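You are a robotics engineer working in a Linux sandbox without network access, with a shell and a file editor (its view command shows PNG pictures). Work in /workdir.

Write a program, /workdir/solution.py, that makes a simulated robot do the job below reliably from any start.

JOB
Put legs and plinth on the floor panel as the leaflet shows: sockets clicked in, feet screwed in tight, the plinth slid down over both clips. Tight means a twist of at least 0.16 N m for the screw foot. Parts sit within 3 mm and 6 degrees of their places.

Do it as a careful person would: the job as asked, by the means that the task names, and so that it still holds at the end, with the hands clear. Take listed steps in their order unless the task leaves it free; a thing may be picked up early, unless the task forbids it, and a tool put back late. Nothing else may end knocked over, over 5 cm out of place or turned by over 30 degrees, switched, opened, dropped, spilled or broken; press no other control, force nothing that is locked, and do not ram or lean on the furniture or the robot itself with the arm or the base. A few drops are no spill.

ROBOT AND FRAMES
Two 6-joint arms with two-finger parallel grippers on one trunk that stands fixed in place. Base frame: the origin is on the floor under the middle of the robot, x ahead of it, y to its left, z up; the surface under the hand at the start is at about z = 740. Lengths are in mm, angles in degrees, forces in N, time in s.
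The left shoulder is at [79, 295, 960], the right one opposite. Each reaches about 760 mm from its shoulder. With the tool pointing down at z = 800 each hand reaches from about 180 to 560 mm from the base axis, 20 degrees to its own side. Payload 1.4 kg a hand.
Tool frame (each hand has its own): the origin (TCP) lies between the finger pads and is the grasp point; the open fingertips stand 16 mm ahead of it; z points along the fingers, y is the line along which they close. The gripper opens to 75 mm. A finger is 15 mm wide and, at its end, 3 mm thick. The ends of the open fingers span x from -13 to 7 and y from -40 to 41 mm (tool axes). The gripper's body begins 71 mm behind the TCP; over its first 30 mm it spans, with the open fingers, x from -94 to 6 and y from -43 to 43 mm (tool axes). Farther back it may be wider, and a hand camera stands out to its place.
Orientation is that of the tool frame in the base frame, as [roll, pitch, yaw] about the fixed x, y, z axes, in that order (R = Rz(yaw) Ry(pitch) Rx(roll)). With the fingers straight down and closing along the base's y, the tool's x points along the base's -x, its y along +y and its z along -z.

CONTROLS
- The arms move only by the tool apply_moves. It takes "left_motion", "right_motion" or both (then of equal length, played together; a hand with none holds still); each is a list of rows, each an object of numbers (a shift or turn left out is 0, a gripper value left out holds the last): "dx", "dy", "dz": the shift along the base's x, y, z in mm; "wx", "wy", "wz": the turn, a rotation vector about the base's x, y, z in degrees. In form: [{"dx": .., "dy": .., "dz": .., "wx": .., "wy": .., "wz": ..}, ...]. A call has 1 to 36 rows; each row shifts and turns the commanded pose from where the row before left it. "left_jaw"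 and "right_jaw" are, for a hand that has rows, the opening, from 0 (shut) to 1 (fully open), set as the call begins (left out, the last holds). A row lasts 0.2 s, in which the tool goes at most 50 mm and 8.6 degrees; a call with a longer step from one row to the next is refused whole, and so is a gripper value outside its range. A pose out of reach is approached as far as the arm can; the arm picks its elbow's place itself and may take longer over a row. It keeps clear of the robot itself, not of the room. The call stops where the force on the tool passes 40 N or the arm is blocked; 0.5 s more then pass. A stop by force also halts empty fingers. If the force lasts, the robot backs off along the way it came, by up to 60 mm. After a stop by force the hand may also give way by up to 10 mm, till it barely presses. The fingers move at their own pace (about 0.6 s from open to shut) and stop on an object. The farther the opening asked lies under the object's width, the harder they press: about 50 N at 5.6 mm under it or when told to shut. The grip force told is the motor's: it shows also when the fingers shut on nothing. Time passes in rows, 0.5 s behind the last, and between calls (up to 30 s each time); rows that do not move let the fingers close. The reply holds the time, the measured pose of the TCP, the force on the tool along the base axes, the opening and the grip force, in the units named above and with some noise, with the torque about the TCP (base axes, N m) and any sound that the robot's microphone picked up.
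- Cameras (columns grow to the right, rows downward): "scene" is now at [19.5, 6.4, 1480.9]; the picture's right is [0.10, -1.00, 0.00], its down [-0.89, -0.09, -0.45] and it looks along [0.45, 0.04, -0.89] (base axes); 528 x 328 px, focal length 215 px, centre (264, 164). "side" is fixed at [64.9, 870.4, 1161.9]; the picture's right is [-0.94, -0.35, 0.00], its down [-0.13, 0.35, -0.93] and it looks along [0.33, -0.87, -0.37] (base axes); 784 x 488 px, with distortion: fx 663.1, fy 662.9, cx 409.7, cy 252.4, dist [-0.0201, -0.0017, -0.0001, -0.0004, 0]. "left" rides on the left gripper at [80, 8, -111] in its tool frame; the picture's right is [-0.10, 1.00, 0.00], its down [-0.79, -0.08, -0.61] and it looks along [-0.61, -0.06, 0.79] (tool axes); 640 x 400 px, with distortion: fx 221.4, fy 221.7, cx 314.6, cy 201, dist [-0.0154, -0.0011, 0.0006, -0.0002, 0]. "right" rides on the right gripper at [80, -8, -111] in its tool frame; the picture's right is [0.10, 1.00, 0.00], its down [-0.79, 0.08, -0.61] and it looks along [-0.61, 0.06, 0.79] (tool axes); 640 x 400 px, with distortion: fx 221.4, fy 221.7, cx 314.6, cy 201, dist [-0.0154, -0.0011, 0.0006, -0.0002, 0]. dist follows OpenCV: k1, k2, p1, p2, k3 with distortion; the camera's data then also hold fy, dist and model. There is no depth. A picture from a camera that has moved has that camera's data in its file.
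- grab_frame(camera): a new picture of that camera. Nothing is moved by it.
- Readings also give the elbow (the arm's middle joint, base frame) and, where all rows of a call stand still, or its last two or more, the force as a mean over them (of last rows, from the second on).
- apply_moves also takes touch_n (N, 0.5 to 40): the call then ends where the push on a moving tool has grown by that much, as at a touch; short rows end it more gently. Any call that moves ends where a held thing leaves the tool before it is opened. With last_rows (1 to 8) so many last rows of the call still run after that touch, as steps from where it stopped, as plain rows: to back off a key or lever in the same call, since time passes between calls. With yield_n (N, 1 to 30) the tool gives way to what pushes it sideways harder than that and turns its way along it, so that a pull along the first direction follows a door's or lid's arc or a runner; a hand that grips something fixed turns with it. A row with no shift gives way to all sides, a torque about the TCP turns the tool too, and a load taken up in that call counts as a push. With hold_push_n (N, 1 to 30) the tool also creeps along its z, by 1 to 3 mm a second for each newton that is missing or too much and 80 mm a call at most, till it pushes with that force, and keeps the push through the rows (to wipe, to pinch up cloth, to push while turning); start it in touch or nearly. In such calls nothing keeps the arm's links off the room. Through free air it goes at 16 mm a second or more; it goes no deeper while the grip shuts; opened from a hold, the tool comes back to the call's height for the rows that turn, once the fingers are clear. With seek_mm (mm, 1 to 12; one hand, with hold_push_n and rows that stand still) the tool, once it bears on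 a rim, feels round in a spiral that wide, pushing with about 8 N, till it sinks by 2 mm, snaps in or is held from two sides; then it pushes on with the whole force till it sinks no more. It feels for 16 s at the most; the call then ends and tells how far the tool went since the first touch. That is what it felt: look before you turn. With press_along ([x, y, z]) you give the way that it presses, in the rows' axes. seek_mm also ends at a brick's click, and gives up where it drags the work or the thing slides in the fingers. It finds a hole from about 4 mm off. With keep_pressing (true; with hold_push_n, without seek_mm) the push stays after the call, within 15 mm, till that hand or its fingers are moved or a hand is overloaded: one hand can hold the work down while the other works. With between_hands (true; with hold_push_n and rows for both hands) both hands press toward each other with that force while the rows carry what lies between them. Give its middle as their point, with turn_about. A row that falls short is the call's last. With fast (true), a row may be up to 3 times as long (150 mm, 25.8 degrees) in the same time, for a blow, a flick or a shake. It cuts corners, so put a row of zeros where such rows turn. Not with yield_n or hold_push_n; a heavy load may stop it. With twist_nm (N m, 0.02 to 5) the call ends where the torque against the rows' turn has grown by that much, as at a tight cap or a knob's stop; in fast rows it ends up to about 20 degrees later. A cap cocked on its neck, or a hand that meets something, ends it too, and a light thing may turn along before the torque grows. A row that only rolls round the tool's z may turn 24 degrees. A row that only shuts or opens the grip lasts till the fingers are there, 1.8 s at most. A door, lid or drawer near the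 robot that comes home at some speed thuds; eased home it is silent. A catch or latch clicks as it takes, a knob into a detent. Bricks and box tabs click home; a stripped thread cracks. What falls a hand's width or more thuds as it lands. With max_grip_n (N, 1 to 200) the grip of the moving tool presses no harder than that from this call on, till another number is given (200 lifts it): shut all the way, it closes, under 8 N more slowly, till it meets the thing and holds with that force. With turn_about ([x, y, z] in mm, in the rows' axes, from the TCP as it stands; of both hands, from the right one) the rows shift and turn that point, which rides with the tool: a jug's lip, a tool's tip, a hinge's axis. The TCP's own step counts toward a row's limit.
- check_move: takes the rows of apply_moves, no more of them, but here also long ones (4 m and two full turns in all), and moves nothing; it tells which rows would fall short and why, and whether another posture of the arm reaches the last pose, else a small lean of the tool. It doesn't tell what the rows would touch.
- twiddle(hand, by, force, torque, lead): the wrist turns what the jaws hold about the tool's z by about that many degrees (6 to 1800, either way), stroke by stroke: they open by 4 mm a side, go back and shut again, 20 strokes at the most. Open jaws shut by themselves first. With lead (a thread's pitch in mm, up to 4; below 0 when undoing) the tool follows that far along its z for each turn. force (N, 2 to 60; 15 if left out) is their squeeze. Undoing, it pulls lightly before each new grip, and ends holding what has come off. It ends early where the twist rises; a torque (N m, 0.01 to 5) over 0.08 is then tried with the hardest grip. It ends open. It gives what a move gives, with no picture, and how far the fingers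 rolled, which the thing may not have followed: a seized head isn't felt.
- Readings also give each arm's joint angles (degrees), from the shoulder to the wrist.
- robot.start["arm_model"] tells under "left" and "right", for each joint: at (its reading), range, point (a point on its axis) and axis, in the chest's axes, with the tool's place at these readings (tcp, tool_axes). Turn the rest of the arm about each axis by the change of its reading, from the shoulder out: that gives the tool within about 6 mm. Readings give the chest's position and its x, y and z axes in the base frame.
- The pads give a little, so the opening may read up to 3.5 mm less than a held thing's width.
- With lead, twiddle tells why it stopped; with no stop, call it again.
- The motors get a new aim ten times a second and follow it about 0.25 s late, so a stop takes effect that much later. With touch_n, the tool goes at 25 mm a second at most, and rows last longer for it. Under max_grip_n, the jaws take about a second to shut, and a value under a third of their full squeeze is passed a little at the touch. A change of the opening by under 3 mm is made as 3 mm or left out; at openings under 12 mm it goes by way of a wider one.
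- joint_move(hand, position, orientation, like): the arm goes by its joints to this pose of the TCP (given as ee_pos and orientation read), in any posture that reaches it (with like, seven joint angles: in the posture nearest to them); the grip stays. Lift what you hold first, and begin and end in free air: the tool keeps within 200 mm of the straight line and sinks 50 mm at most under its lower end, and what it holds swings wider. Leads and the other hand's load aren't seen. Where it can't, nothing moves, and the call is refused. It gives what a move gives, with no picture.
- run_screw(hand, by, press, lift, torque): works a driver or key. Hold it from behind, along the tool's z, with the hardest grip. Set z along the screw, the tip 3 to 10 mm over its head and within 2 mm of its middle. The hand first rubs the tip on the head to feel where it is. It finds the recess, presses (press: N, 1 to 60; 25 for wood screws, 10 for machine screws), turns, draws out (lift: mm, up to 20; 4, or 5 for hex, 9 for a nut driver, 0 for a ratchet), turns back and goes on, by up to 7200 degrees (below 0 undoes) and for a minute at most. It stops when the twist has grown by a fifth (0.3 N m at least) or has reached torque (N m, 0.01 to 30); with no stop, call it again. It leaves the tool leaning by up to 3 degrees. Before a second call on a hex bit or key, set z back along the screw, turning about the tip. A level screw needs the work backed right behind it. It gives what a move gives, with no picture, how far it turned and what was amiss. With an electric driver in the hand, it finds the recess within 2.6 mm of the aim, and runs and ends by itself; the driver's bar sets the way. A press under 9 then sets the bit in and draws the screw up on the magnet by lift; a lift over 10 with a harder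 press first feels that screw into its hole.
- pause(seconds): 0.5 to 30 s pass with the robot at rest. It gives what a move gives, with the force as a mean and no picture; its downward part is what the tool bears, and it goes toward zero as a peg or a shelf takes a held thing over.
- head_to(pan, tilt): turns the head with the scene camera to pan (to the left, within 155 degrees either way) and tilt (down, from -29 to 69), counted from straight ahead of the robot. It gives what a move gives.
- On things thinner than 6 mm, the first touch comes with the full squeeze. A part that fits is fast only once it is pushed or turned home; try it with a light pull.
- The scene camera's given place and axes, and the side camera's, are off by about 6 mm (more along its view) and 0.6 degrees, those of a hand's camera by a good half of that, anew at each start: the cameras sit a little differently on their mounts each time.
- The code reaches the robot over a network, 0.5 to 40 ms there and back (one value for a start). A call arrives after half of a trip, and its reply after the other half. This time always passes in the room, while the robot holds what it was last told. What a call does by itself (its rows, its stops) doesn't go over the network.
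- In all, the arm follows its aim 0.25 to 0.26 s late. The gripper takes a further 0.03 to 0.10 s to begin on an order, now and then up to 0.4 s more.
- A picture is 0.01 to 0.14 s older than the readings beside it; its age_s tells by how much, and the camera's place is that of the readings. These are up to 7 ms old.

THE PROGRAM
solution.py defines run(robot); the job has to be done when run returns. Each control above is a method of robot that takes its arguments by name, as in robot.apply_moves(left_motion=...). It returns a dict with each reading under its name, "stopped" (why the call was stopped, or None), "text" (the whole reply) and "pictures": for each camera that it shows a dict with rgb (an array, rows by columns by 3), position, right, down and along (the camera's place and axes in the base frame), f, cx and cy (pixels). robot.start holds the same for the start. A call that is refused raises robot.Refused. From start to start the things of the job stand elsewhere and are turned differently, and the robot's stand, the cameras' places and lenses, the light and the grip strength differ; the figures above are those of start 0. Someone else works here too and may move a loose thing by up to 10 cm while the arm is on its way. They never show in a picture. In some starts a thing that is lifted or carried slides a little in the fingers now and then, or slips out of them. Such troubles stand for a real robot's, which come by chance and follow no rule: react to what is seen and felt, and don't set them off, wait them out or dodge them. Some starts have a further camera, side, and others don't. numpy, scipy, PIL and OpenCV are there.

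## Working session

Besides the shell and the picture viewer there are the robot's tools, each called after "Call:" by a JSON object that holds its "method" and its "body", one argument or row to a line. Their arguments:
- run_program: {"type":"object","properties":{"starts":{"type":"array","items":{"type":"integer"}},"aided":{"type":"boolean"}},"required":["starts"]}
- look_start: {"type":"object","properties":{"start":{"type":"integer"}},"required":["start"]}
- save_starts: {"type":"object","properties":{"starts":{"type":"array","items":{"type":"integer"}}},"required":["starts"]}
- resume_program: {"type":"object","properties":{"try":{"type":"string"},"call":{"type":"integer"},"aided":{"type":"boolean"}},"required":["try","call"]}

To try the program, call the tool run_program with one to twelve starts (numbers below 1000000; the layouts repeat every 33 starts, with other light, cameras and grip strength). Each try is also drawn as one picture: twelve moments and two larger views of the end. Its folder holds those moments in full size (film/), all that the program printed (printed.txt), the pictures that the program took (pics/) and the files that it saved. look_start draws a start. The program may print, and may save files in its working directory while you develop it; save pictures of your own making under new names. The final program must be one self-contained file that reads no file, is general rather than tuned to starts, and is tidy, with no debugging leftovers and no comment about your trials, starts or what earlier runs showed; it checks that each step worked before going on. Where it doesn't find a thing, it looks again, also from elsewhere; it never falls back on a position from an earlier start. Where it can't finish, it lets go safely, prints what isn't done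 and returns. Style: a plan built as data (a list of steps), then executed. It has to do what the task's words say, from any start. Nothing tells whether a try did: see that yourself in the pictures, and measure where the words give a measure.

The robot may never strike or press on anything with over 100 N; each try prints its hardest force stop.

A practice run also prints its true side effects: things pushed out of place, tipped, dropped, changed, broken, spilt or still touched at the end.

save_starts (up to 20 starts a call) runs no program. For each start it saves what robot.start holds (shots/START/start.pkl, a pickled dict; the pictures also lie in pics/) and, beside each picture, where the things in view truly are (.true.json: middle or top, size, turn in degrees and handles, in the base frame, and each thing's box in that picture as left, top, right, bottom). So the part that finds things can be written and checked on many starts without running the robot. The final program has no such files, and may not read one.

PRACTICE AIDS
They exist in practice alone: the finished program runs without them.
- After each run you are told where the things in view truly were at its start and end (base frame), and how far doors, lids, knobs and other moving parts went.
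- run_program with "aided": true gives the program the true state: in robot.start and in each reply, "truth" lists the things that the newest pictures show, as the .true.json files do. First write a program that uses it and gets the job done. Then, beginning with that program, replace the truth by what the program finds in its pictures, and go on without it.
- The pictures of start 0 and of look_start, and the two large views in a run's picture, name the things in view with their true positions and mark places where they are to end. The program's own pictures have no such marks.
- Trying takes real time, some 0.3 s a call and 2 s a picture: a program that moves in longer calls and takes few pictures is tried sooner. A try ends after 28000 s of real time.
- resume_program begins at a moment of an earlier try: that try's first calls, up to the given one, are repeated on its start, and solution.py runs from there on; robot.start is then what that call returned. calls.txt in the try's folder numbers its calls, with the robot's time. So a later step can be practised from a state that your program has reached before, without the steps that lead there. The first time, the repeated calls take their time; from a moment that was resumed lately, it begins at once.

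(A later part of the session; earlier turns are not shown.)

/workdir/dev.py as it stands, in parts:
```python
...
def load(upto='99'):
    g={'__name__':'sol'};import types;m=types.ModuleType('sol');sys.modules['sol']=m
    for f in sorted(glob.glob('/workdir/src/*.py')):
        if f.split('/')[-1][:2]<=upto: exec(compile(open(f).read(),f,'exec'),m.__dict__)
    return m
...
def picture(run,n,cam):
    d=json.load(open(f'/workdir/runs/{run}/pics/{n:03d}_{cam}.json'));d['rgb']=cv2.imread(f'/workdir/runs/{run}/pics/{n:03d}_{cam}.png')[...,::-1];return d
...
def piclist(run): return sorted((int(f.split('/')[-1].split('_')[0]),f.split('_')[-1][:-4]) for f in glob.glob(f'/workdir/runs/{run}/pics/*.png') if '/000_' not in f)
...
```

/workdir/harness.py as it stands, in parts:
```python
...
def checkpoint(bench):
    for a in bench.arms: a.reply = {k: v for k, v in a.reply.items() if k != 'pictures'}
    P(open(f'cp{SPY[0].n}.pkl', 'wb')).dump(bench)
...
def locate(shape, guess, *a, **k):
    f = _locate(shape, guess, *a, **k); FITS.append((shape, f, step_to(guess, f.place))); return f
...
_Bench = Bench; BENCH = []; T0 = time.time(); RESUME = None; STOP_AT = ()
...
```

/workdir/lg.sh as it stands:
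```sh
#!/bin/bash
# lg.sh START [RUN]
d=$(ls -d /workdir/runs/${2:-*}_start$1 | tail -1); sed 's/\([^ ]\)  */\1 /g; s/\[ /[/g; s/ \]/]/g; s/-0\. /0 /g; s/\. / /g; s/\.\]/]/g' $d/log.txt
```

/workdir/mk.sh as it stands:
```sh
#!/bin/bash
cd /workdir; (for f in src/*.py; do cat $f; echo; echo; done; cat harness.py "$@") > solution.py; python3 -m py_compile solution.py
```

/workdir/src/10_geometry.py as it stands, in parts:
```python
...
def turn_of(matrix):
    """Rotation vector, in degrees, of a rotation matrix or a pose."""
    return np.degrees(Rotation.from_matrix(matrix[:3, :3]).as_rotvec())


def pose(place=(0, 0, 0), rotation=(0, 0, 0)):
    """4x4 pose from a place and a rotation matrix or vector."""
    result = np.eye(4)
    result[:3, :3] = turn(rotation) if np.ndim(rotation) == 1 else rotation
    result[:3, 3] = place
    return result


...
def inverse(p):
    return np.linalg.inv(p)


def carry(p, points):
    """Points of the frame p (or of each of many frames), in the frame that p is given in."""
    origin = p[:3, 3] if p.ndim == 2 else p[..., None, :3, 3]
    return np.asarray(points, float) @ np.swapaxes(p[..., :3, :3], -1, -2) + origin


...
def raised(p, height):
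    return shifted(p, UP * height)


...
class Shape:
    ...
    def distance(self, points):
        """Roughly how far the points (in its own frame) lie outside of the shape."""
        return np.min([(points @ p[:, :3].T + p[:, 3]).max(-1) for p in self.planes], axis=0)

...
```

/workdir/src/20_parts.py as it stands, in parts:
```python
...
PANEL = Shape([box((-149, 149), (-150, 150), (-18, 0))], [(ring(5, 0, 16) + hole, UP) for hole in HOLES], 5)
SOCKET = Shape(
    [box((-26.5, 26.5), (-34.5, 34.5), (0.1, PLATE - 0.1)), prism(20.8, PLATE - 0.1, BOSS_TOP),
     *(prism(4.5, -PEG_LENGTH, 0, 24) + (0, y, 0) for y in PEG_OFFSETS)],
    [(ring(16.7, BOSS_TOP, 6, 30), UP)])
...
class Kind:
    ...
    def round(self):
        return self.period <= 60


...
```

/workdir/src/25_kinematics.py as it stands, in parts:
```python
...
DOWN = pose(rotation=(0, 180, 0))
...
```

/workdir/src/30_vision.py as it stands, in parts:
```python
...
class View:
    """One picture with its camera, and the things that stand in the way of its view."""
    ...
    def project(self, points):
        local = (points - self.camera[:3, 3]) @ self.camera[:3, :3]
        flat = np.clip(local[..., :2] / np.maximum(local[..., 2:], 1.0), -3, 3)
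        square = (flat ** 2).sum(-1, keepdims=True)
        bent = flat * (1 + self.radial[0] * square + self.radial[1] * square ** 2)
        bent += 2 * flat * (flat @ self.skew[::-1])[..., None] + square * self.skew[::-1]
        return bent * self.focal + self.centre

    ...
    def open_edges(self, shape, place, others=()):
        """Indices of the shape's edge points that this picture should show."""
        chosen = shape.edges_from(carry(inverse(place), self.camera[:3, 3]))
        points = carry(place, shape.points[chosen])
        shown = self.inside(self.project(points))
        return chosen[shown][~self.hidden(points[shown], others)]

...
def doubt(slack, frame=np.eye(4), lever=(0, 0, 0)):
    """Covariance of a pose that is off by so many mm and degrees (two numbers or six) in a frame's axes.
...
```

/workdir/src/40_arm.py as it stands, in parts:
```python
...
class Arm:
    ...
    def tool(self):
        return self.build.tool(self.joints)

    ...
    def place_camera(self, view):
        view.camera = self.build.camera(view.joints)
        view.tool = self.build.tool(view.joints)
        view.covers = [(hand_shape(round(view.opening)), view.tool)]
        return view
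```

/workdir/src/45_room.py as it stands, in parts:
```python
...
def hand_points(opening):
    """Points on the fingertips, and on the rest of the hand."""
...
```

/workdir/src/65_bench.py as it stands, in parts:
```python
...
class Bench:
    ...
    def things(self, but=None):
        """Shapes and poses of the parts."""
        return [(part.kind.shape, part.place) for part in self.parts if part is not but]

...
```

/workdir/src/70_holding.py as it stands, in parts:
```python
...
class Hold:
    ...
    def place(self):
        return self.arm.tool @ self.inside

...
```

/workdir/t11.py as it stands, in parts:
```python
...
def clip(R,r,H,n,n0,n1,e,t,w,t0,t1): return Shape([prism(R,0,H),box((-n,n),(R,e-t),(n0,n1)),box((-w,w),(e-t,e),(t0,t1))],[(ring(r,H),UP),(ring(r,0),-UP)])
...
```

Call:
{"method": "run_program", "body": {
  "starts": [32,0],
  "aided": true
}}

```text
start 32: the program ran to its end; ended at 1271 s after 703 calls; force stops 0; side effects: none; picture: runs/024_start32/film.png
truly, at the start (base frame, mm): floor panel middle [360.0, 50.0, 749.0], turned -90.0 degrees; leg tube middle [215.0, 382.0, 794.0], turned 129.0 degrees; plinth clip middle [575.0, -206.0, 747.0], turned 137.0 degrees; leg tube middle [370.0, 242.0, 794.0], turned -81.0 degrees; plinth clip middle [457.0, -293.0, 756.0], turned 8.0 degrees; leg tube middle [376.0, 305.0, 794.0], turned 161.0 degrees; leg tube middle [553.0, 320.0, 785.0], turned -108.0 degrees; short plinth middle [353.0, -375.0, 799.0], turned 2.0 degrees; leg socket middle [340.0, 509.0, 758.0], turned -88.0 degrees; leg socket middle [503.0, 474.0, 763.0], turned -126.0 degrees; leg socket middle [356.0, 394.0, 767.0], turned -159.0 degrees; leg socket middle [447.0, 364.0, 768.0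], turned -13.0 degrees; screw foot middle [256.0, -197.0, 771.0], turned -88.0 degrees; screw foot middle [258.0, -284.0, 771.0], turned -88.0 degrees; screw foot middle [343.0, -195.0, 771.0], turned -88.0 degrees; screw foot middle [345.0, -282.0, 771.0], turned -88.0 degrees
truly, at the end (base frame, mm): floor panel middle [360.0, 50.0, 749.0], turned -90.0 degrees; leg tube middle [440.0, 155.0, 809.0], turned 30.0 degrees; plinth clip middle [446.0, -55.0, 791.0], turned 90.0 degrees; leg tube middle [259.0, 155.0, 810.0], turned -90.0 degrees; plinth clip middle [447.0, 155.0, 791.0], turned 90.0 degrees; leg tube middle [439.0, -55.0, 809.0], turned 30.0 degrees; leg tube middle [259.0, -55.0, 810.0], turned -150.0 degrees; short plinth middle [480.0, 49.0, 808.0], turned 90.0 degrees; leg socket middle [440.0, 155.0, 766.0], turned -90.0 degrees; leg socket middle [439.0, -55.0, 766.0], turned 90.0 degrees; leg socket middle [259.0, 155.0, 767.0], turned 90.0 degrees; leg socket middle [259.0, -55.0, 767.0], turned -90.0 degrees; screw foot middle [440.0, 155.0, 859.0], turned -53.0 degrees; screw foot middle [259.0, -284.0, 771.0], turned -89.0 degrees; screw foot middle [343.0, -194.0, 771.0], turned -89.0 degrees; screw foot middle [346.0, -281.0, 771.0], turned -89.0 degrees
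screw foot 1 tight: the floor panel isn't where it was
screw foot 1 tight: the floor panel isn't where it was
screw foot 1 tight: the floor panel isn't where it was
screw foot 1 tight: the floor panel isn't where it was
screw foot 1 tight: the floor panel isn't where it was
screw foot 1 tight: the floor panel isn't where it was
screw foot 1 tight: the floor panel isn't where it was
Not done: foot 1, foot 2, foot 3, foot 4.

start 0: the program ran to its end; ended at 1621 s after 861 calls; force stops 0; side effects: none; picture: runs/024_start0/film.png
truly, at the start (base frame, mm): floor panel middle [418.0, -4.0, 749.0], turned -92.0 degrees; leg tube middle [217.0, 418.0, 794.0], turned -140.0 degrees; plinth clip middle [512.0, -229.0, 756.0], turned 141.0 degrees; leg tube middle [324.0, 222.0, 795.0], turned -90.0 degrees; plinth clip middle [523.0, -325.0, 753.0], turned 41.0 degrees; leg tube middle [396.0, 222.0, 795.0], turned -90.0 degrees; leg tube middle [553.0, 254.0, 785.0], turned 9.0 degrees; short plinth middle [360.0, -403.0, 799.0], turned 0.0 degrees; leg socket middle [346.0, 405.0, 767.0], turned -156.0 degrees; leg socket middle [482.0, 408.0, 767.0], turned -50.0 degrees; leg socket middle [295.0, 308.0, 768.0], turned -90.0 degrees; leg socket middle [404.0, 303.0, 768.0], turned 12.0 degrees; screw foot middle [268.0, -223.0, 771.0], turned -90.0 degrees; screw foot middle [313.0, -313.0, 770.0], turned -83.0 degrees; screw foot middle [355.0, -223.0, 771.0], turned -90.0 degrees; screw foot middle [414.0, -304.0, 770.0], turned -173.0 degrees
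truly, at the end (base frame, mm): floor panel middle [418.0, -4.0, 749.0], turned -93.0 degrees; leg tube middle [313.0, -105.0, 809.0], turned 149.0 degrees; plinth clip middle [500.0, -113.0, 791.0], turned 88.0 degrees; leg tube middle [324.0, 105.0, 809.0], turned -153.0 degrees; plinth clip middle [510.0, 97.0, 791.0], turned 89.0 degrees; leg tube middle [502.0, 97.0, 809.0], turned -93.0 degrees; leg tube middle [493.0, -113.0, 809.0], turned -33.0 degrees; short plinth middle [538.0, -7.0, 808.0], turned 88.0 degrees; leg socket middle [493.0, -113.0, 766.0], turned 87.0 degrees; leg socket middle [313.0, -105.0, 766.0], turned -93.0 degrees; leg socket middle [323.0, 105.0, 766.0], turned -93.0 degrees; leg socket middle [503.0, 97.0, 766.0], turned -93.0 degrees; screw foot middle [268.0, -222.0, 771.0], turned -90.0 degrees; screw foot middle [312.0, -312.0, 770.0], turned -83.0 degrees; screw foot middle [355.0, -222.0, 771.0], turned -90.0 degrees; screw foot middle [502.0, 97.0, 859.0], turned -103.0 degrees
put in socket 4: something is in the fingers' way to the socket
put in tube 2: the floor panel isn't where it was
put in foot 1: the floor panel isn't where it was
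screw foot 1 tight: the floor panel isn't where it was
screw foot 1 tight: the floor panel isn't where it was
screw foot 1 tight: the floor panel isn't where it was
screw foot 1 tight: the floor panel isn't where it was
screw foot 1 tight: the floor panel isn't where it was
screw foot 1 tight: the floor panel isn't where it was
screw foot 1 tight: the floor panel isn't where it was
Not done: foot 1, foot 2, foot 3, foot 4.
```

```bash
cd /workdir; ./lg.sh 32 | grep -v "^   *\(socket\|tube\|clip\|foot\|plinth\)<" | grep -v plan_move | cut -c1-170 | sed -n '1,32p'; echo ...;  ./lg.sh 32 | cut -c1-190 | sed -n '/== put in clip 2/,/== find/p' | grep -v "plan_move"
```

```text
== find the panel and the parts #0 t=0 real=0
free_hands( ) #0
calibrate #61 <[368.7 49.5 758] y-90 t0> (88s)
survey #61 panel <[368.7 49.5 758] y-90 t0> missing []
== put in socket 3 #61 t=112.3 real=115
put_in( socket 3 ) #61
 choose_part #61 socket<[365.1 393 759.4] y21 t0> Move(3.4 left w38 at goal [-3 -5 -60] <[268.6 154.4 758] y-90 t0> last)
 confirm #64 True socket<[364.7 392.8 761.1] y21 t1> 0.69/249[0 0 2 0 0 0] 0.34/233[0 0 1 0 0 16] TRUE d[9 -1 2] y-159 t0
 take #70 o36.2 e[0.3 0.6 0.1 0.2 0.1 0.2] tool [2 -5 51]
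 lift_off #72 0.69/239[-2 1 0 0 0 0] TRUE d[8 0 1] y-159 t0
 sight #74 0.74/238[0 0 0 0 0 0] P0.70/214[0 0 1 0 0 0] e[0 0.1 28.5 0.2 -0.5 0.4] F[0.3 0.4 0]
 sight #76 0.73/238[0 0 0 0 0 0] P0.67/210[1 1 1 0 0 0] e[-0.4 0.6 18.3 0.2 -0.1 -0.2] F[-0.1 -0.1 0.4]
 stir #80 6 e[0.6 -0.9 0 0.2 -0.2 -0.2] F[0.4 -0.8 3.6]
 sight #81 0.72/238[0 0 0 0 0 0] P0.66/208[0 0 0 0 0 0] e[-0.5 0.2 7.2 0.3 -0.2 -0.1] F[0.4 -0.8 3.6]
   !! #86 None snap
 sight #89 0.75/238[0 0 0 0 0 0] P0.67/207[0 0 1 0 0 0] e[-0.5 0.2 2.3 -0.5 -0.4 -0.1] F[0.3 -0.6 0]
 click_in #89 True (9s)
 sits #94 True socket 3 P0.70/229[0 0 1 0 0 0] 0.69/252[-1 0 2 0 0 0] TRUE d[9 0 -1] y90 t1
== put in socket 4 #94 t=183.3 real=180
put_in( socket 4 ) #94
 choose_part #94 socket<[456 362.8 760.7] y-13 t0> Move(4.9 left w38 at goal [-5 -9 -60] <[270.3 -54.7 758] y-90 t0> last)
 confirm #96 True socket<[454.9 364.1 761.7] y-12 t1> 0.65/250[-1 1 1 -1 0 0] 0.30/249[-1 2 1 0 0 1] TRUE d[8 0 1] y-13 t0
 take #102 o36.4 e[0 -0.5 -2.1 -0.5 0 0.1] tool [0 -10 18] (7s)
 lift_off #104 0.70/231[-2 1 0 -1 0 1] TRUE d[8 0 1] y-12 t1
 sight #106 0.74/231[0 0 0 0 0 0] P0.85/100[-1 -1 0 0 0 0] e[0.3 2 30.9 -0.7 -0.2 0.4] F[0.6 -0.2 -0.5]
 sight #108 0.77/230[0 0 0 0 0 0] P0.84/98[0 0 0 0 0 0] e[0.2 0.9 20.2 -0.3 0 -0] F[-0.9 0.5 0]
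 stir #112 6 e[0.9 -0.8 0.6 0.1 -0.5 0.1] F[1.5 -2.4 3.1]
 stir #113 8 e[1.1 -1.2 -0.3 0.1 -0.3 0.1] F[1.7 -1.3 2.3]
 sight #114 0.78/230[0 0 0 0 0 0] P0.85/95[0 0 0 0 0 0] e[-0.5 0.1 6.5 0.2 -0.4 -0.1] F[1.7 -1.3 2.3]
   !! #117 None snap
 sight #120 0.79/230[0 0 0 0 0 0] P0.85/95[0 0 0 0 0 0] e[-0.6 0.2 1.9 0 -0.4 -0.1] F[1.2 -0.5 -1.1]
 click_in #120 True (9s)
...
== put in clip 2 #325 t=564.6 real=719
put_in( clip 2 ) #325
 choose_part #325 clip<[579.2 -211.6 740.5] y-43 t1> Move(8.9 right w42 at goal [-6 -35 -19] <[446.9 -56.5 784] y-90 t0> last)
 confirm #327 True clip<[580.9 -210.7 738.4] y-43 t1> 0.78/155[2 1 -2 0 -1 0] TRUE d[11 1 -2] y137 t0
 take #332 o40.3 e[1 0 -0.1 -0.1 -0.3 0.1] tool [9 -35 26]
 lift_off #334 0.72/140[2 1 1 0 0 0] TRUE d[12 1 -0] y137 t0
 sight #336 0.71/139[0 0 0 0 0 -1] P0.82/63[1 2 0 0 0 0] e[-2 -2.4 90.5 0.5 0.2 -0.7] F[-0.4 -0.2 0.9]
 sight #338 0.70/140[0 0 0 0 0 0] P0.82/65[0 0 0 0 0 0] e[0 -0.4 79.9 0.4 -0.2 -0.3] F[0 -0.1 0.5]
 stir #341 6 e[-3.1 -2.2 -9.1 -0.1 0.6 0.2] F[0.5 -0.5 -0.2] (13s)
 sight #342 0.66/140[0 0 0 0 0 0] P0.80/68[-1 0 0 0 0 0] e[-3.1 -1.8 58 -0.2 0.4 0.6] F[0.5 -0.5 -0.2]
 work_down #346 True e[4.5 1.2 0.8 0.4 -1.1 0] F[0.5 0.7 2] (26s)
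 sight #347 0.86/24[0 0 0 0 0 0] P0.74/65[0 1 0 0 0 0] e[0.6 -0.6 0.2 0.2 -0.8 0.5] F[0.5 0.7 2]
 sits #352 True clip 2 P0.81/65[1 -1 0 0 0 0] 0.72/64[1 -1 0 1 1 0] TRUE d[9 1 -0] y90 t1
== put in the plinth #352 t=605.8 real=797
hang_plinth( the plinth ) #352
 choose_part #352 plinth<[362.7 -372.8 748.7] y-178 t0> Move(7.6 right w16 at goal [24 -23 88] <[485.9 51.1 758] y-90 t0> last)
 confirm #354 True plinth<[363 -373 748.9] y-179 t1> 0.89/139[0 0 0 1 0 0] 0.80/170[0 -2 0 1 0 0] 0.82/150[1 -1 0 1 0 0] 0.78/171[1 0 0 1 0 0] TRUE d[10 -2 -0] y2 t0
 take #360 o15.8 e[-0.2 0.4 -0.8 0 0.1 0.2] tool [1 -30 1]
 lift_off #362 0.80/75[0 -1 1 0 0 0] TRUE d[9 -1 1] y1 t1
 sight #366 0.70/191[1 0 0 0 0 0] P0.51/139[1 -2 1 0 0 0] P0.51/138[1 -2 1 0 0 0] e[-0.2 -3.2 39.1 -0.6 2 0.1] F[-1 -0.7 -1.7]
 sight #371 0.64/178[0 1 -1 0 0 0] P0.60/138[0 0 1 0 0 0] e[13.7 0.1 27 -0.1 -0.1 -0] F[0.1 0.9 -3.1]
 stir #377 5 e[-2.5 1.6 -1.3 0 0.6 -0.2] F[3.5 0.7 -1] (17s)
 work_down #377 True e[-2.5 1.6 -0.3 0 0.6 -0.2] F[3.5 0.7 -1] (33s)
 sight #380 0.78/171[1 -2 0 0 0 0] P0.58/98[0 0 1 0 0 0] e[-1.2 -1.4 -0.3 -0.3 0.2 -0.3] F[-0.8 -1 -2.3]
 sight #383 0.77/171[0 0 0 0 0 0] P0.58/98[0 0 1 0 0 0] e[-0.9 -1.4 0 -0.4 0.3 -0.3] F[-1.4 -1.2 -2.7]
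 sight #386 0.75/171[0 0 0 0 0 0] P0.58/98[0 0 1 0 0 0] e[0.7 -0.5 -0.1 -0.4 0.3 -0.3] F[-0.9 -1.2 -2.3]
 sits #391 True the plinth P0.58/98[0 0 1 0 0 0] 0.79/183[1 0 -1 0 0 0] TRUE d[11 0 1] y90 t0
== put in foot 1 #391 t=660.8 real=941
put_in( foot 1 ) #391
 choose_part #391 foot<[263.7 -197.1 748.6] y135 t3> Move(5.5 left w54 at goal [-4 -20 -25] <[448.6 154.2 838] y170 t0> last)
 confirm #394 True foot<[264.1 -195.3 749.8] y134 t3> 0.70/107[0 2 1 1 0 -1] TRUE d[9 1 -0] y-88 t0
 take #400 o52.9 e[0.1 1.7 -3.1 0.2 0.2 0] tool [-10 -15 -60]
 lift_off #402 0.51/113[2 0 1 -1 0 1] TRUE d[9 1 1] y-88 t0
 sight #404 0.53/110[3 -1 -2 -1 -3 -1] P0.67/77[0 1 0 0 0 0] e[2.6 -1.7 28 -0.4 -2.5 -0.6] F[0.7 0 -1]
 sight #406 0.51/110[0 0 0 0 0 0] P0.67/78[0 0 0 0 0 0] e[-0.7 0.4 23.2 -0.1 -0.6 -0.1] F[-0.3 0.2 0.2]
 sight #410 0.55/95[0 0 0 0 0 0] P0.66/70[0 0 0 0 0 0] e[-3 2.4 7.7 0.4 1 0.6] F[-0.4 -0.3 0.2]
 work_down #411 True e[1.5 -0.5 -0.4 -0.3 0.1 0.1] F[0.3 -0.7 2.7] (7s)
 sits #416 True foot 1 P0.65/78[0 0 0 0 0 0] 0.62/94[0 1 0 1 2 0] TRUE d[8 1 0] y-53 t0
== screw foot 1 tight #416 t=699.2 real=991
tighten( foot 1 ) #416
 choose_stroke #416 Stroke(left 10 70 -90)
SETBACK the floor panel isn't where it was
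== find the panel and the parts #418 t=704.3 real=995
```

```bash
cd /workdir; cat > dbg.py <<'E'
import sys,os,glob,pickle,json
sys.path.insert(0,'/workdir')
import dev
from dev import *
import types
sys.modules.setdefault('solution',S)
class U(pickle.Unpickler):
    def persistent_load(s,n): return None if n=='robot' else getattr(S,n)
    def find_class(s,m,n): return getattr(S,n) if hasattr(S,n) and not m.startswith('numpy') else super().find_class(m,n)
def rundir(start,run='*'): return sorted(glob.glob(f'/workdir/runs/{run}_start{start}'))[-1].split('/')[-1]
def bench_at(run,n):
    cps=sorted(int(f.split('cp')[-1][:-4]) for f in glob.glob(f'/workdir/runs/{run}/cp*.pkl'))
    c=[k for k in cps if k<=n][-1]; return U(open(f'/workdir/runs/{run}/cp{c}.pkl','rb')).load()
def views(run,bench,lo=0,hi=10**9):
    st=pickle.load(open(f'/workdir/runs/{run}/views.pkl','rb')); N=[n for n,c in piclist(run) if c in('left','right')]
    N=N[len(N)-len(st['views']):]; V={}
    for (h,n,q,o),k in zip(st['views'],N):
        if lo<=n<=hi:
            v=View(picture(run,k,h)); v.joints,v.opening,v.arm,v.n,v.k=q,o,bench.arms[h=='right'],n,k; V[n]=v.arm.place_camera(v)
    return V
def full(v,items,others=(),scale=1.5,gamma=.7):
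    im=(255*(v.image[...,::-1]/255)**gamma).clip(0,255).astype(np.uint8); im=cv2.resize(im,None,fx=scale,fy=scale,interpolation=cv2.INTER_CUBIC)
    for s,T in items:
        for p in v.project(carry(T,s.points[v.open_edges(s,T,[o for o in others if o[1] is not T])])): cv2.circle(im,tuple(np.round((p+.5)*scale-.5).astype(int)),1,(0,0,255),-1)
    return np.ascontiguousarray(im[::-1,::-1])
E
./lg.sh 0 | grep -B4 SETBACK | cut -c1-200 | head -32; cat mos.py | head -20
```

```text
 plan_move #61 Move(6.5 left w38 at goal [-5 -9 -62] <[320.2 -99.6 758] y88 t0> last)
 plan_move #61 Move(6.4 left w38 at goal [-3 -4 -62] <[320.2 -99.6 758] y-92 t0> last)
 choose_part #61 socket<[412.8 306 760.6] y12 t1> Move(6.4 left w38 at goal [-3 -4 -62] <[320.2 -99.6 758] y-92 t0> last)
 confirm #64 True socket<[413 306.3 761.9] y12 t1> 0.66/236[0 0 1 0 1 0] 0.32/221[1 1 0 1 0 8] TRUE d[9 3 2] y12 t0
SETBACK something is in the fingers' way to the socket
--
 stir #292 8 e[0 -0.7 14 -0.4 -0.4 0.2] F[-0.9 -0.8 7.3] (8s)
 stir #293 8 e[-1 -0.6 13.2 -0.2 -0.2 0] F[-0.4 -0.9 10.9] (9s)
 stir #294 5 e[-2.3 0.4 12.1 0 0 -0.4] F[-2.2 1.1 16.4] (9s)
 work_down #294 False e[-2.3 0.4 14.2 0 0 -0.4] F[-2.2 1.1 16.4] (38s)
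SETBACK the floor panel isn't where it was
--
 confirm #489 True foot<[421.1 -297.9 748.3] y155 t0> 0.66/104[2 0 -1 1 -3 0] TRUE d[7 5 -1] y-173 t0
 take #495 o52.2 e[0.3 -0.5 -0.3 -0.1 0 0.3] tool [-7 -35 -24] (6s)
 lift_off #497 0.57/101[2 -1 0 0 -2 -1] TRUE d[9 6 -0] y-172 t0
 plan_move #497 Move(4.8 right w54 at goal [13 -32 47] <[510 100.7 838] y-133 t0> last)
SETBACK the floor panel isn't where it was
--
 sits #575 True foot 1 P0.72/56[-1 -1 1 0 0 0] 0.58/92[0 1 0 2 1 0] TRUE d[6 5 0] y-103 t0
== screw foot 1 tight #575 t=1058.6 real=1379
tighten( foot 1 ) #575
 choose_stroke #575 Stroke(left 30 40 -90)
SETBACK the floor panel isn't where it was
--
      foot<[319 -305.7 749.9] y61 t1> (50s)
== screw foot 1 tight #615 t=1135.4 real=1433
tighten( foot 1 ) #615
 choose_stroke #615 Stroke(left 30 40 -90)
SETBACK the floor panel isn't where it was
--
      foot<[318.3 -305.3 749.2] y61 t2> (52s)
== screw foot 1 tight #655 t=1216.0 real=1488
import sys,cv2,numpy as np,glob
def mos(files,cols=3,scale=1,crop=None,out='v/a.png'):
    ims=[]
    for f in files:
        i=cv2.imread(f) if isinstance(f,str) else f
        if isinstance(f,str):
            if 'left' in f or 'right' in f: i=i[::-1,::-1]
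            if crop: i=i[crop[1]:crop[3],crop[0]:crop[2]]
        i=cv2.resize(i,None,fx=scale,fy=scale,interpolation=cv2.INTER_CUBIC)
        if isinstance(f,str): cv2.putText(i,f.split('/')[-1][:-4],(3,14),0,.5,(0,0,255),1)
        ims.append(i)
    H=max(i.shape[0] for i in ims);W=max(i.shape[1] for i in ims);rows=-(-len(ims)//cols);M=np.zeros((H*rows,W*cols,3),np.uint8)
    for k,i in enumerate(ims):M[k//cols*H:k//cols*H+i.shape[0],k%cols*W:k%cols*W+i.shape[1]]=i
    cv2.imwrite(out,M)
if __name__=='__main__':
    run=sys.argv[1];ids=sys.argv[2].split(',');cols=int(sys.argv[3]);sc=float(sys.argv[4]);crop=list(map(int,sys.argv[5].split(','))) if len(sys.argv)>5 and sys.argv[5]!='-' else None
    mos([glob.glob(f'runs/{run}/pics/{int(i):03d}_*.png')[0] for i in ids],cols,sc,crop,sys.argv[6] if len(sys.argv)>6 else 'v/a.png')
```

```bash
cd /workdir; ./lg.sh 0 | sed -n '/== put in tube 2/,/SETBACK/p' | cut -c1-200 | grep -v plan_move; ./lg.sh 0 | grep -A70 "work_down #294" | grep -v "plan_move\|^      " | cut -c1-170 | sed -n 3,40p; cat > t20.py <<'E'
from dbg import *
ims=[]
for s,n in ((0,296),(0,498),(0,576),(32,417)):
    r=rundir(s); b=bench_at(r,n); V=views(r,b,n,n+6); v=V[min(V)]
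    f=locate(PANEL,b.panel,[v],doubt((3,3,2,.4,.4,1)),b.things()); print(s,v.n,f.support,f.seen)
    ims.append(full(v,[(PANEL,b.panel)],b.things(),1.1))
mos(ims,2)
E
python3 t20.py
```

```text
== put in tube 2 #270 t=500.9 real=511
put_in( tube 2 ) #270
 choose_part #270 tube<[564.7 257.7 737.1] y69 t1> Move(7.5 left w33 at goal [-17 -38 -46] <[499.5 -109.1 764] y27 t0> last)
 confirm #272 True tube<[563.6 259 738.1] y69 t0> 0.62/168[-1 1 1 0 0 0] 0.38/169[-1 2 3 -1 -1 -2] TRUE d[11 5 -2] y9 t0
 take #277 o31.5 e[0.6 -0.4 -0.3 0 -0.2 -0.2] tool [-2 -40 -6]
 lift_off #279 0.60/151[0 0 2 0 0 0] TRUE d[10 4 -0] y9 t1
 sight #281 0.63/148[0 0 -1 2 2 0] P0.89/48[0 1 0 0 0 0] e[0.5 0.3 41.1 2.2 1.7 -0.4] F[-0.3 0.8 -1.1]
 sight #283 0.62/148[0 0 0 0 0 0] P0.88/54[0 1 0 0 0 0] e[-1 0.4 25.1 0.3 0.2 -0.4] F[1.4 -1.5 -0.8]
 stir #287 6 e[-1.4 0.4 2.5 0.2 0.4 0.3] F[0.2 -0.2 4.3] (7s)
 stir #288 7 e[1.6 -1.6 -0.4 -0.3 -0.2 0.2] F[1.3 -1.3 3.7] (6s)
 sight #289 0.67/124[0 0 0 0 0 0] P0.85/55[0 1 -1 0 0 0] e[2.5 -1.1 16.4 0 0 8.5] F[1.3 -1.3 3.7]
 stir #291 5 e[-0.6 -1.4 13.9 -0.4 -0.2 0.3] F[-3 1.5 5.9] (8s)
 stir #292 8 e[0 -0.7 14 -0.4 -0.4 0.2] F[-0.9 -0.8 7.3] (8s)
 stir #293 8 e[-1 -0.6 13.2 -0.2 -0.2 0] F[-0.4 -0.9 10.9] (9s)
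 stir #294 5 e[-2.3 0.4 12.1 0 0 -0.4] F[-2.2 1.1 16.4] (9s)
 work_down #294 False e[-2.3 0.4 14.2 0 0 -0.4] F[-2.2 1.1 16.4] (38s)
SETBACK the floor panel isn't where it was
== find the panel and the parts #299 t=554.2 real=599
free_hands( ) #299
sits #312 True tube 2 P0.87/39[-1 -1 0 0 0 0] P0.59/1355[0 0 0 0 0 0] 0.51/272[1 1 -2 0 0 0] TRUE d[7 6 0] y-33 t0
sits #312 True tube 1 0.44/311[1 -2 -2 0 0 0] TRUE d[7 6 0] y-92 t0
sits #312 True socket 4 0.57/834[0 0 1 0 0 0] TRUE d[6 6 -1] y-93 t0
sits #312 True socket 3 0.56/795[1 0 1 1 0 0] TRUE d[6 6 -2] y-93 t1
confirm #337 True foot<[272.4 -217 751.3] y-179 t3> 0.73/238[0 -1 1 -1 1 0] TRUE d[6 6 1] y-90 t0
confirm #337 True foot<[360.5 -217.3 750.6] y-149 t2> 0.65/283[0 0 1 0 1 0] TRUE d[6 6 1] y-90 t0
confirm #337 True foot<[319.3 -307.7 749.7] y62 t2> 0.59/298[1 1 -1 1 0 0] TRUE d[6 6 1] y-83 t2
confirm #337 True clip<[510.2 -230.8 752.9] y-38 t22> 0.56/351[-1 -1 1 1 0 1] TRUE d[5 5 2] y141 t21
confirm #337 True foot<[418.8 -298.3 749.7] y155 t3> 0.67/300[0 0 1 1 0 0] TRUE d[6 6 1] y-173 t0
confirm #337 False tube<[224.3 422.8 749.6] y100 t1> 0.42/365[-1 -2 0 -1 0 -3] 0.30/368[-2 -3 1 -1 -2 -2] TRUE d[8 4 1] y-140 t0
confirm #337 True clip<[520.8 -314.1 750.1] y-135 t15> 0.51/363[-1 -1 2 1 0 2] TRUE d[5 5 2] y41 t14
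confirm #337 True plinth<[366.7 -412 748.1] y1 t1> 0.49/816[1 -1 -1 0 -1 1] 0.51/680[0 -2 -1 0 -1 1] 0.44/829[-1 -2 -1 0 -1 1] 0.53/681[1 -2 -1 0 -1 1] TRUE d[6 -5 -1] y0
confirm #337 False tube<[726.7 -173.7 771] y-26 t93> 0.38/253[-1 0 -1 4 31 -1] 0.41/252[1 1 0 1 20 2] TRUE d[236 -16 -40] y-33 t0
survey #337 panel <[424.5 1.5 758] y-93 t0> missing []
== put in tube 3 #337 t=630.9 real=672
put_in( tube 3 ) #337
 choose_part #337 tube<[333.8 226.8 746.7] y88 t1> Move(2.7 left w33 at goal [-4 -9 -47] <[329.3 110.8 764] y27 t0> last)
 confirm #339 True tube<[333.6 225.7 748.9] y86 t1> 0.57/132[0 -1 2 -1 0 -2] 0.34/129[1 0 0 -1 4 14] TRUE d[9 4 -1] y-90 t0
 take #345 o31.7 e[-0.1 -0.1 -0.5 -0.2 -0.1 0.1] tool [1 -11 12]
 lift_off #347 0.61/132[1 1 1 1 0 2] TRUE d[10 4 -1] y-90 t1
 sight #349 0.62/133[0 0 0 0 0 1] P0.65/259[2 -2 0 0 0 0] e[-0.3 3.2 42.9 0.1 -0.1 1.4] F[-0.8 0.8 0.3]
 sight #351 0.62/133[0 0 0 0 0 0] P0.67/260[0 0 0 0 0 0] e[0.9 0.7 31.3 0.1 -0.2 0.6] F[0 0.5 -0.2]
 sight #355 0.62/117[0 0 0 0 0 0] P0.71/261[0 0 0 0 0 0] e[1.2 -1 13.3 -0.4 -0.3 -0.4] F[0.8 0.5 -0.1]
 work_down #356 True e[0.8 -0.3 0 -0.3 -0.1 0.1] F[0.6 -1.2 4.3]
 sits #361 True tube 3 P0.68/267[1 -1 -1 0 0 0] 0.78/95[1 2 -1 0 1 0] TRUE d[8 2 -1] y-153 t1
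== put in tube 4 #361 t=675.9 real=721
put_in( tube 4 ) #361
 choose_part #361 tube<[223.3 420.4 749.7] y160 t1> Move(5.7 left w33 at goal [-4 -9 -47] <[323.1 -102.3 764] y88 t0> last)
 confirm #363 True tube<[226.4 422 749.1] y159 t1> 0.55/128[3 2 -1 1 -2 -1] 0.28/133[-2 -1 0 1 0 -16] TRUE d[9 4 0] y-140 t0
 take #367 o31.1 e[0.5 -0.4 0.1 0.1 -0.1 -0.1] tool [2 -10 24]
 lift_off #369 0.65/133[2 1 -1 0 0 1] TRUE d[10 5 -1] y-140 t0
 sight #371 0.58/132[0 0 0 0 0 0] P0.75/119[-1 2 -1 0 0 0] e[0.7 -2.6 41.8 -0.2 0.4 0.3] F[-0.3 1.1 -1.2]
 sight #373 0.62/132[0 0 0 0 0 0] P0.68/110[1 0 0 0 0 0] e[-0.5 1.4 26.2 0.2 0.3 0.5] F[2.4 -4 0.2]
 sight #376 0.61/114[0 0 0 0 0 0] P0.67/106[-1 0 -1 0 0 0] e[0.4 0.2 13.4 -0.1 -0.2 0.1] F[0.8 -0.6 -0.1]
 work_down #377 True e[-0.5 -1.5 0.5 -0.3 -0.3 -0] F[1 -0.9 1.2]
 sits #382 True tube 4 P0.70/108[0 0 -1 0 0 0] 0.71/96[0 1 1 0 0 0] TRUE d[8 3 -1] y149 t0
0 299 0.6976901555785416 49.0
0 499 0.9047462588063742 26.0
0 577 0.8646618704925328 16.0
32 418 0.9482457308610505 38.0
```

View /workdir/v/a.png

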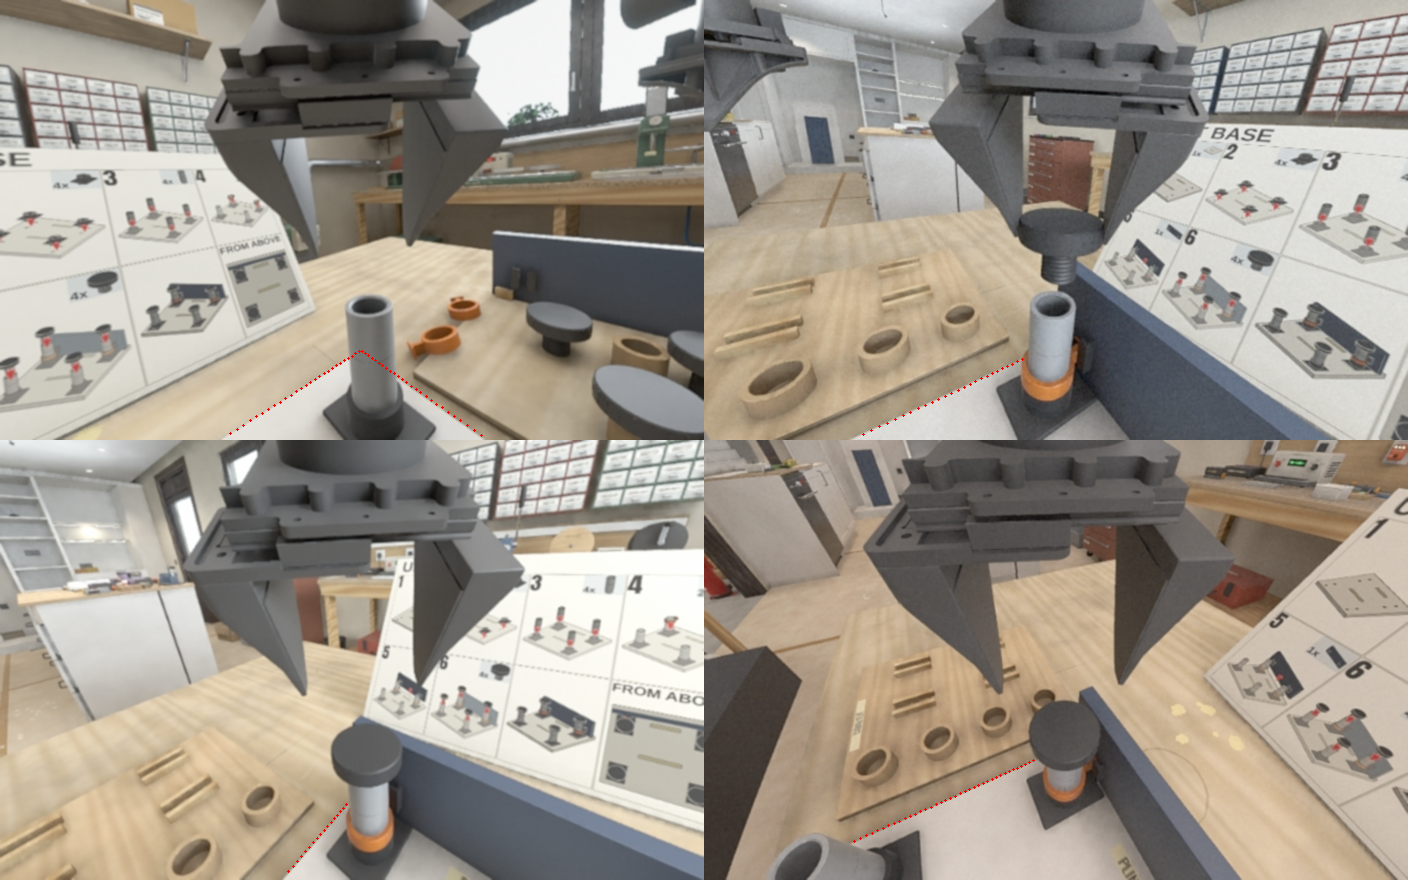

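```bash
cd /workdir; awk '$1>=62 && $1<=80' runs/024_start0/trace.txt; ./lg.sh 0 | sed -n '/SETBACK some/,/click_in/p' | grep -v "^      \|plan_move" | cut -c1-180 | tail -22; cat > t20.py <<'E'
from dbg import *
ims=[]
r=rundir(0); b=bench_at(r,64); V=views(r,b,60,66); v=V[max(V)]
p=min(b.loose,key=lambda p:np.linalg.norm(p.place[:2,3]-(412,306))); ims.append(full(v,[(SOCKET,p.place)],(),1.6))
mos(ims,1)
E
python3 t20.py
```

```text
62 148.6 r 12 {'right_jaw': 1.0} [264.1, -433.7, 961.0] F [-0.1, 0.3, 0.4] T [0.02, -0.04, 0.01] o 75.1  
63 151.8 l 13 {'left_jaw': 0.77} [398.9, 299.3, 852.2] F [-1.2, 0.3, -0.2] T [0.0, 0.02, -0.02] o 58.0  
65 153.9 l 6  [402.5, 300.7, 823.7] F [-0.4, -0.3, 0.9] T [-0.05, -0.02, -0.03] o 58.0  
66 156.1 l 8  [402.8, 300.9, 800.5] F [0.1, 0.1, 7.6] T [0.13, 0.14, 0.02] o 58.0  
67 158.2 l 8  [398.7, 300.3, 850.9] F [0.5, 0.5, -0.3] T [0.01, -0.01, 0.03] o 58.0  
68 162.7 l 17 {'left_jaw': 1.0} [313.6, 36.1, 963.4] F [-1.4, -0.3, -0.9] T [-0.01, 0.0, -0.03] o 75.1  
70 166.5 l 16 {'left_jaw': 1.0} [360.9, 254.1, 946.6] F [0.9, -0.3, -0.3] T [-0.01, 0.03, 0.01] o 75.1  
72 172.5 l 27 {'left_jaw': 1.0} [237.2, 80.6, 922.6] F [0.2, 0.0, 0.0] T [0.02, 0.0, -0.01] o 75.1  
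74 177.1 l 18 {'left_jaw': 1.0} [264.6, 418.8, 962.6] F [-0.2, -0.8, -1.0] T [0.0, 0.03, 0.0] o 75.1  
75 181.6 r 20 {'right_jaw': 1.0} [278.3, -213.1, 977.7] F [1.2, -0.5, 0.5] T [-0.01, 0.0, 0.01] o 75.1  
77 185.2 r 15 {'right_jaw': 1.0} [349.4, -3.2, 928.2] F [-0.2, -1.5, 0.1] T [0.01, 0.0, 0.02] o 75.1  
79 191.0 r 26 {'right_jaw': 1.0} [331.4, -19.8, 995.7] F [0.0, -0.3, -0.1] T [0.0, -0.03, 0.0] o 75.1  
confirm #105 False tube<[335.1 222.5 749.4] y91 t2> 0.42/445[-5 4 0 2 3 5] 0.30/439[-2 0 -1 5 0 -14] TRUE d[10 2 -1] y-90 t0
confirm #105 True tube<[564.7 257.7 737.1] y69 t1> 0.49/356[5 -1 -6 0 1 -3] 0.32/365[0 -1 -3 0 -4 -2] TRUE d[11 4 -3] y9 t0
confirm #105 True plinth<[366 -394.5 749.3] y180 t0> 0.62/668[-3 -1 -1 0 0 0] 0.63/594[-5 0 -1 0 0 0] 0.57/661[-5 0 -1 0 0 0] 0.63/609[-4 -1 -1 0 0 0] TRUE d[6 5 0] y0 t0
survey #105 panel <[425.5 0.5 758] y-93 t0> missing []
== put in socket 4 #105 t=229.9 real=221
put_in( socket 4 ) #105
 choose_part #105 socket<[489.2 411.7 760.5] y130 t4> Move(7.1 left w38 at goal [-5 -9 -62] <[321 -100 758] y87 t0> last)
 confirm #107 True socket<[490.8 412.3 761.2] y129 t3> 0.58/233[2 1 1 -1 0 0] 0.27/235[2 1 0 0 -1 5] TRUE d[9 4 2] y-50 t3
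 take #111 o36.2 e[0.5 0 -0.6 -0.3 -0.2 -0.2] tool [0 -7 -21]
 lift_off #113 0.63/224[0 0 0 0 0 0] TRUE d[9 4 1] y-51 t3
 sight #115 0.71/224[0 0 0 -1 0 0] P0.83/101[1 -1 0 0 0 0] e[-1.1 0.4 31.7 -1.1 0 -0] F[-0.4 -0.1 -1.1]
 sight #117 0.71/223[0 0 0 0 0 0] P0.80/97[0 0 0 0 0 0] e[0.1 0.8 20 -0.4 0.1 0] F[0.1 -0.3 0.6]
 stir #121 6 e[0.3 -0.1 4.5 0.2 -0.2 0.1] F[0.6 -2.5 5.3]
 stir #122 8 e[0.8 0.2 4.9 0.2 -0.6 0.1] F[1.4 -2.3 5.2]
 stir #123 10 e[0.2 -0.2 4.6 0 -0.1 -0] F[0.6 -1.7 5.1]
 stir #124 10 e[0.6 1.1 4.1 0.1 0.2 0] F[0.6 -0.6 5.7]
 stir #125 10 e[-0.1 -1.2 3.9 -0.7 0 0.1] F[-0.6 1.9 3.6]
 stir #126 12 e[-1.5 -1 -1.1 -0.4 0.2 -0.5] F[-2.3 4.3 1.9]
 sight #127 0.72/224[0 0 0 0 0 0] P0.83/96[0 0 0 0 0 0] e[-0.5 0 6.2 -0.7 0.2 -0.2] F[-2.3 4.3 1.9]
   !! #130 None snap
 sight #133 0.75/223[0 0 0 0 0 0] P0.83/98[0 -1 0 0 0 0] e[-0.5 -0.1 1.3 -0.8 0.2 -0.2] F[-0.7 3.1 0.2]
 click_in #133 True (6s)
```

View /workdir/v/a.png

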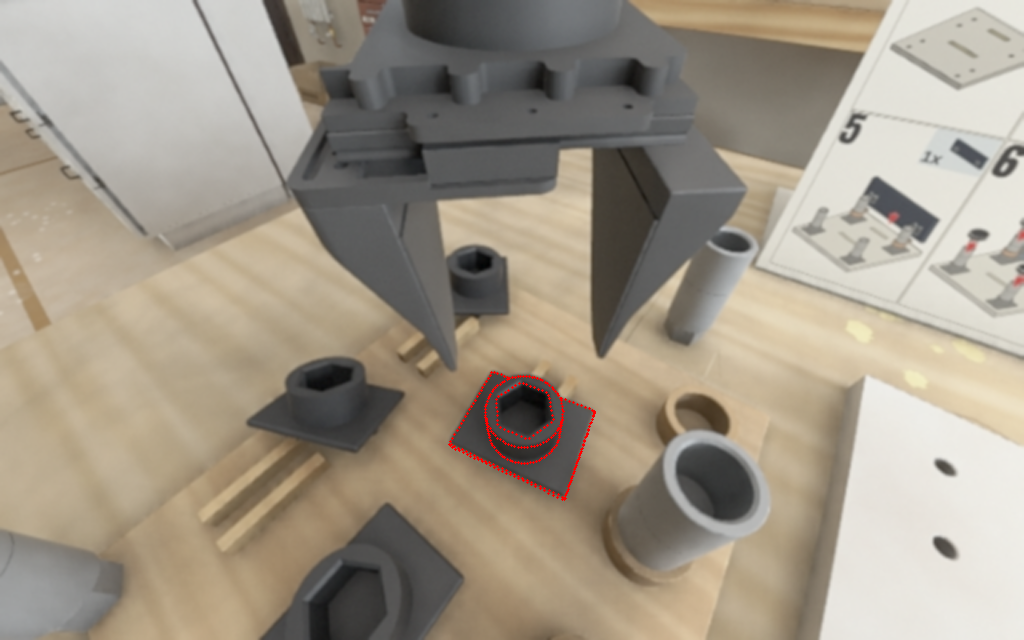

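```bash
cd /workdir; ./lg.sh 0 | sed -n 3,20p | cut -c1-120; cat > t20.py <<'E'
from dbg import *
r=rundir(0); b=bench_at(r,64); V=views(r,b,60,66); v=V[max(V)]
print(v.tool[:3,3],turn_of(v.tool@DOWN))
p=min(b.loose,key=lambda p:np.linalg.norm(p.place[:2,3]-(412,306)))
T=raised(v.tool@pose((0,0,30)),-35); print(T[:3,3])
for h in (13,0):
  tips,rest=hand_points(58)
  for q in b.loose:
    P=carry(raised(T,h),rest); d=q.kind.shape.distance(carry(inverse(q.place),P))
    if d.min()<30: print(h,q.kind.name,q.place[:3,3],d.min(),rest[d.argmin()])
E
python3 t20.py
```

```text
calibrate #61 <[424.6 1 758] y-92 t0> (90s)
survey #61 panel <[424.6 1 758] y-92 t0> missing []
      foot<[274.1 -216.9 749.8] y-179 t2>
      foot<[361 -217.5 749.1] y-149 t2>
      foot<[319.7 -307.7 749] y62 t2>
      clip<[512.7 -229.7 749.5] y-40 t21>
      foot<[419.1 -298.5 749.4] y153 t2>
      tube<[223.7 421.7 749] y91 t1>
      socket<[303.3 311.7 760.5] y-90 t2>
      socket<[352.3 407.7 759.8] y24 t24>
      socket<[487.4 412.5 762.6] y130 t5>
      clip<[520.9 -313.9 748.9] y-138 t16>
      socket<[412.8 306 760.6] y12 t1>
      tube<[709.3 -174.2 787.3] y73 t102>
      tube<[335.1 222.5 749.4] y91 t2>
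      tube<[559.4 258.9 743] y72 t1>
      plinth<[369.2 -393.9 749.9] y-180 t0> (122s)
== put in socket 4 #61 t=115.7 real=122
[408.71 302.6  851.19] [ 0.66 -5.09 41.87]
[411.03 303.84 786.31]
0 socket [412.77 305.97 760.58] 20.657015010870463 [-28.67  29.   -18.  ]
```

```bash
cd /workdir; cat > o_cal.py <<'E'
def find_loose(bench, views):
    checkpoint(bench); raise KeyboardInterrupt
_Bench.find_loose = find_loose
E
./mk.sh o_cal.py
```

```text
(no output)
```

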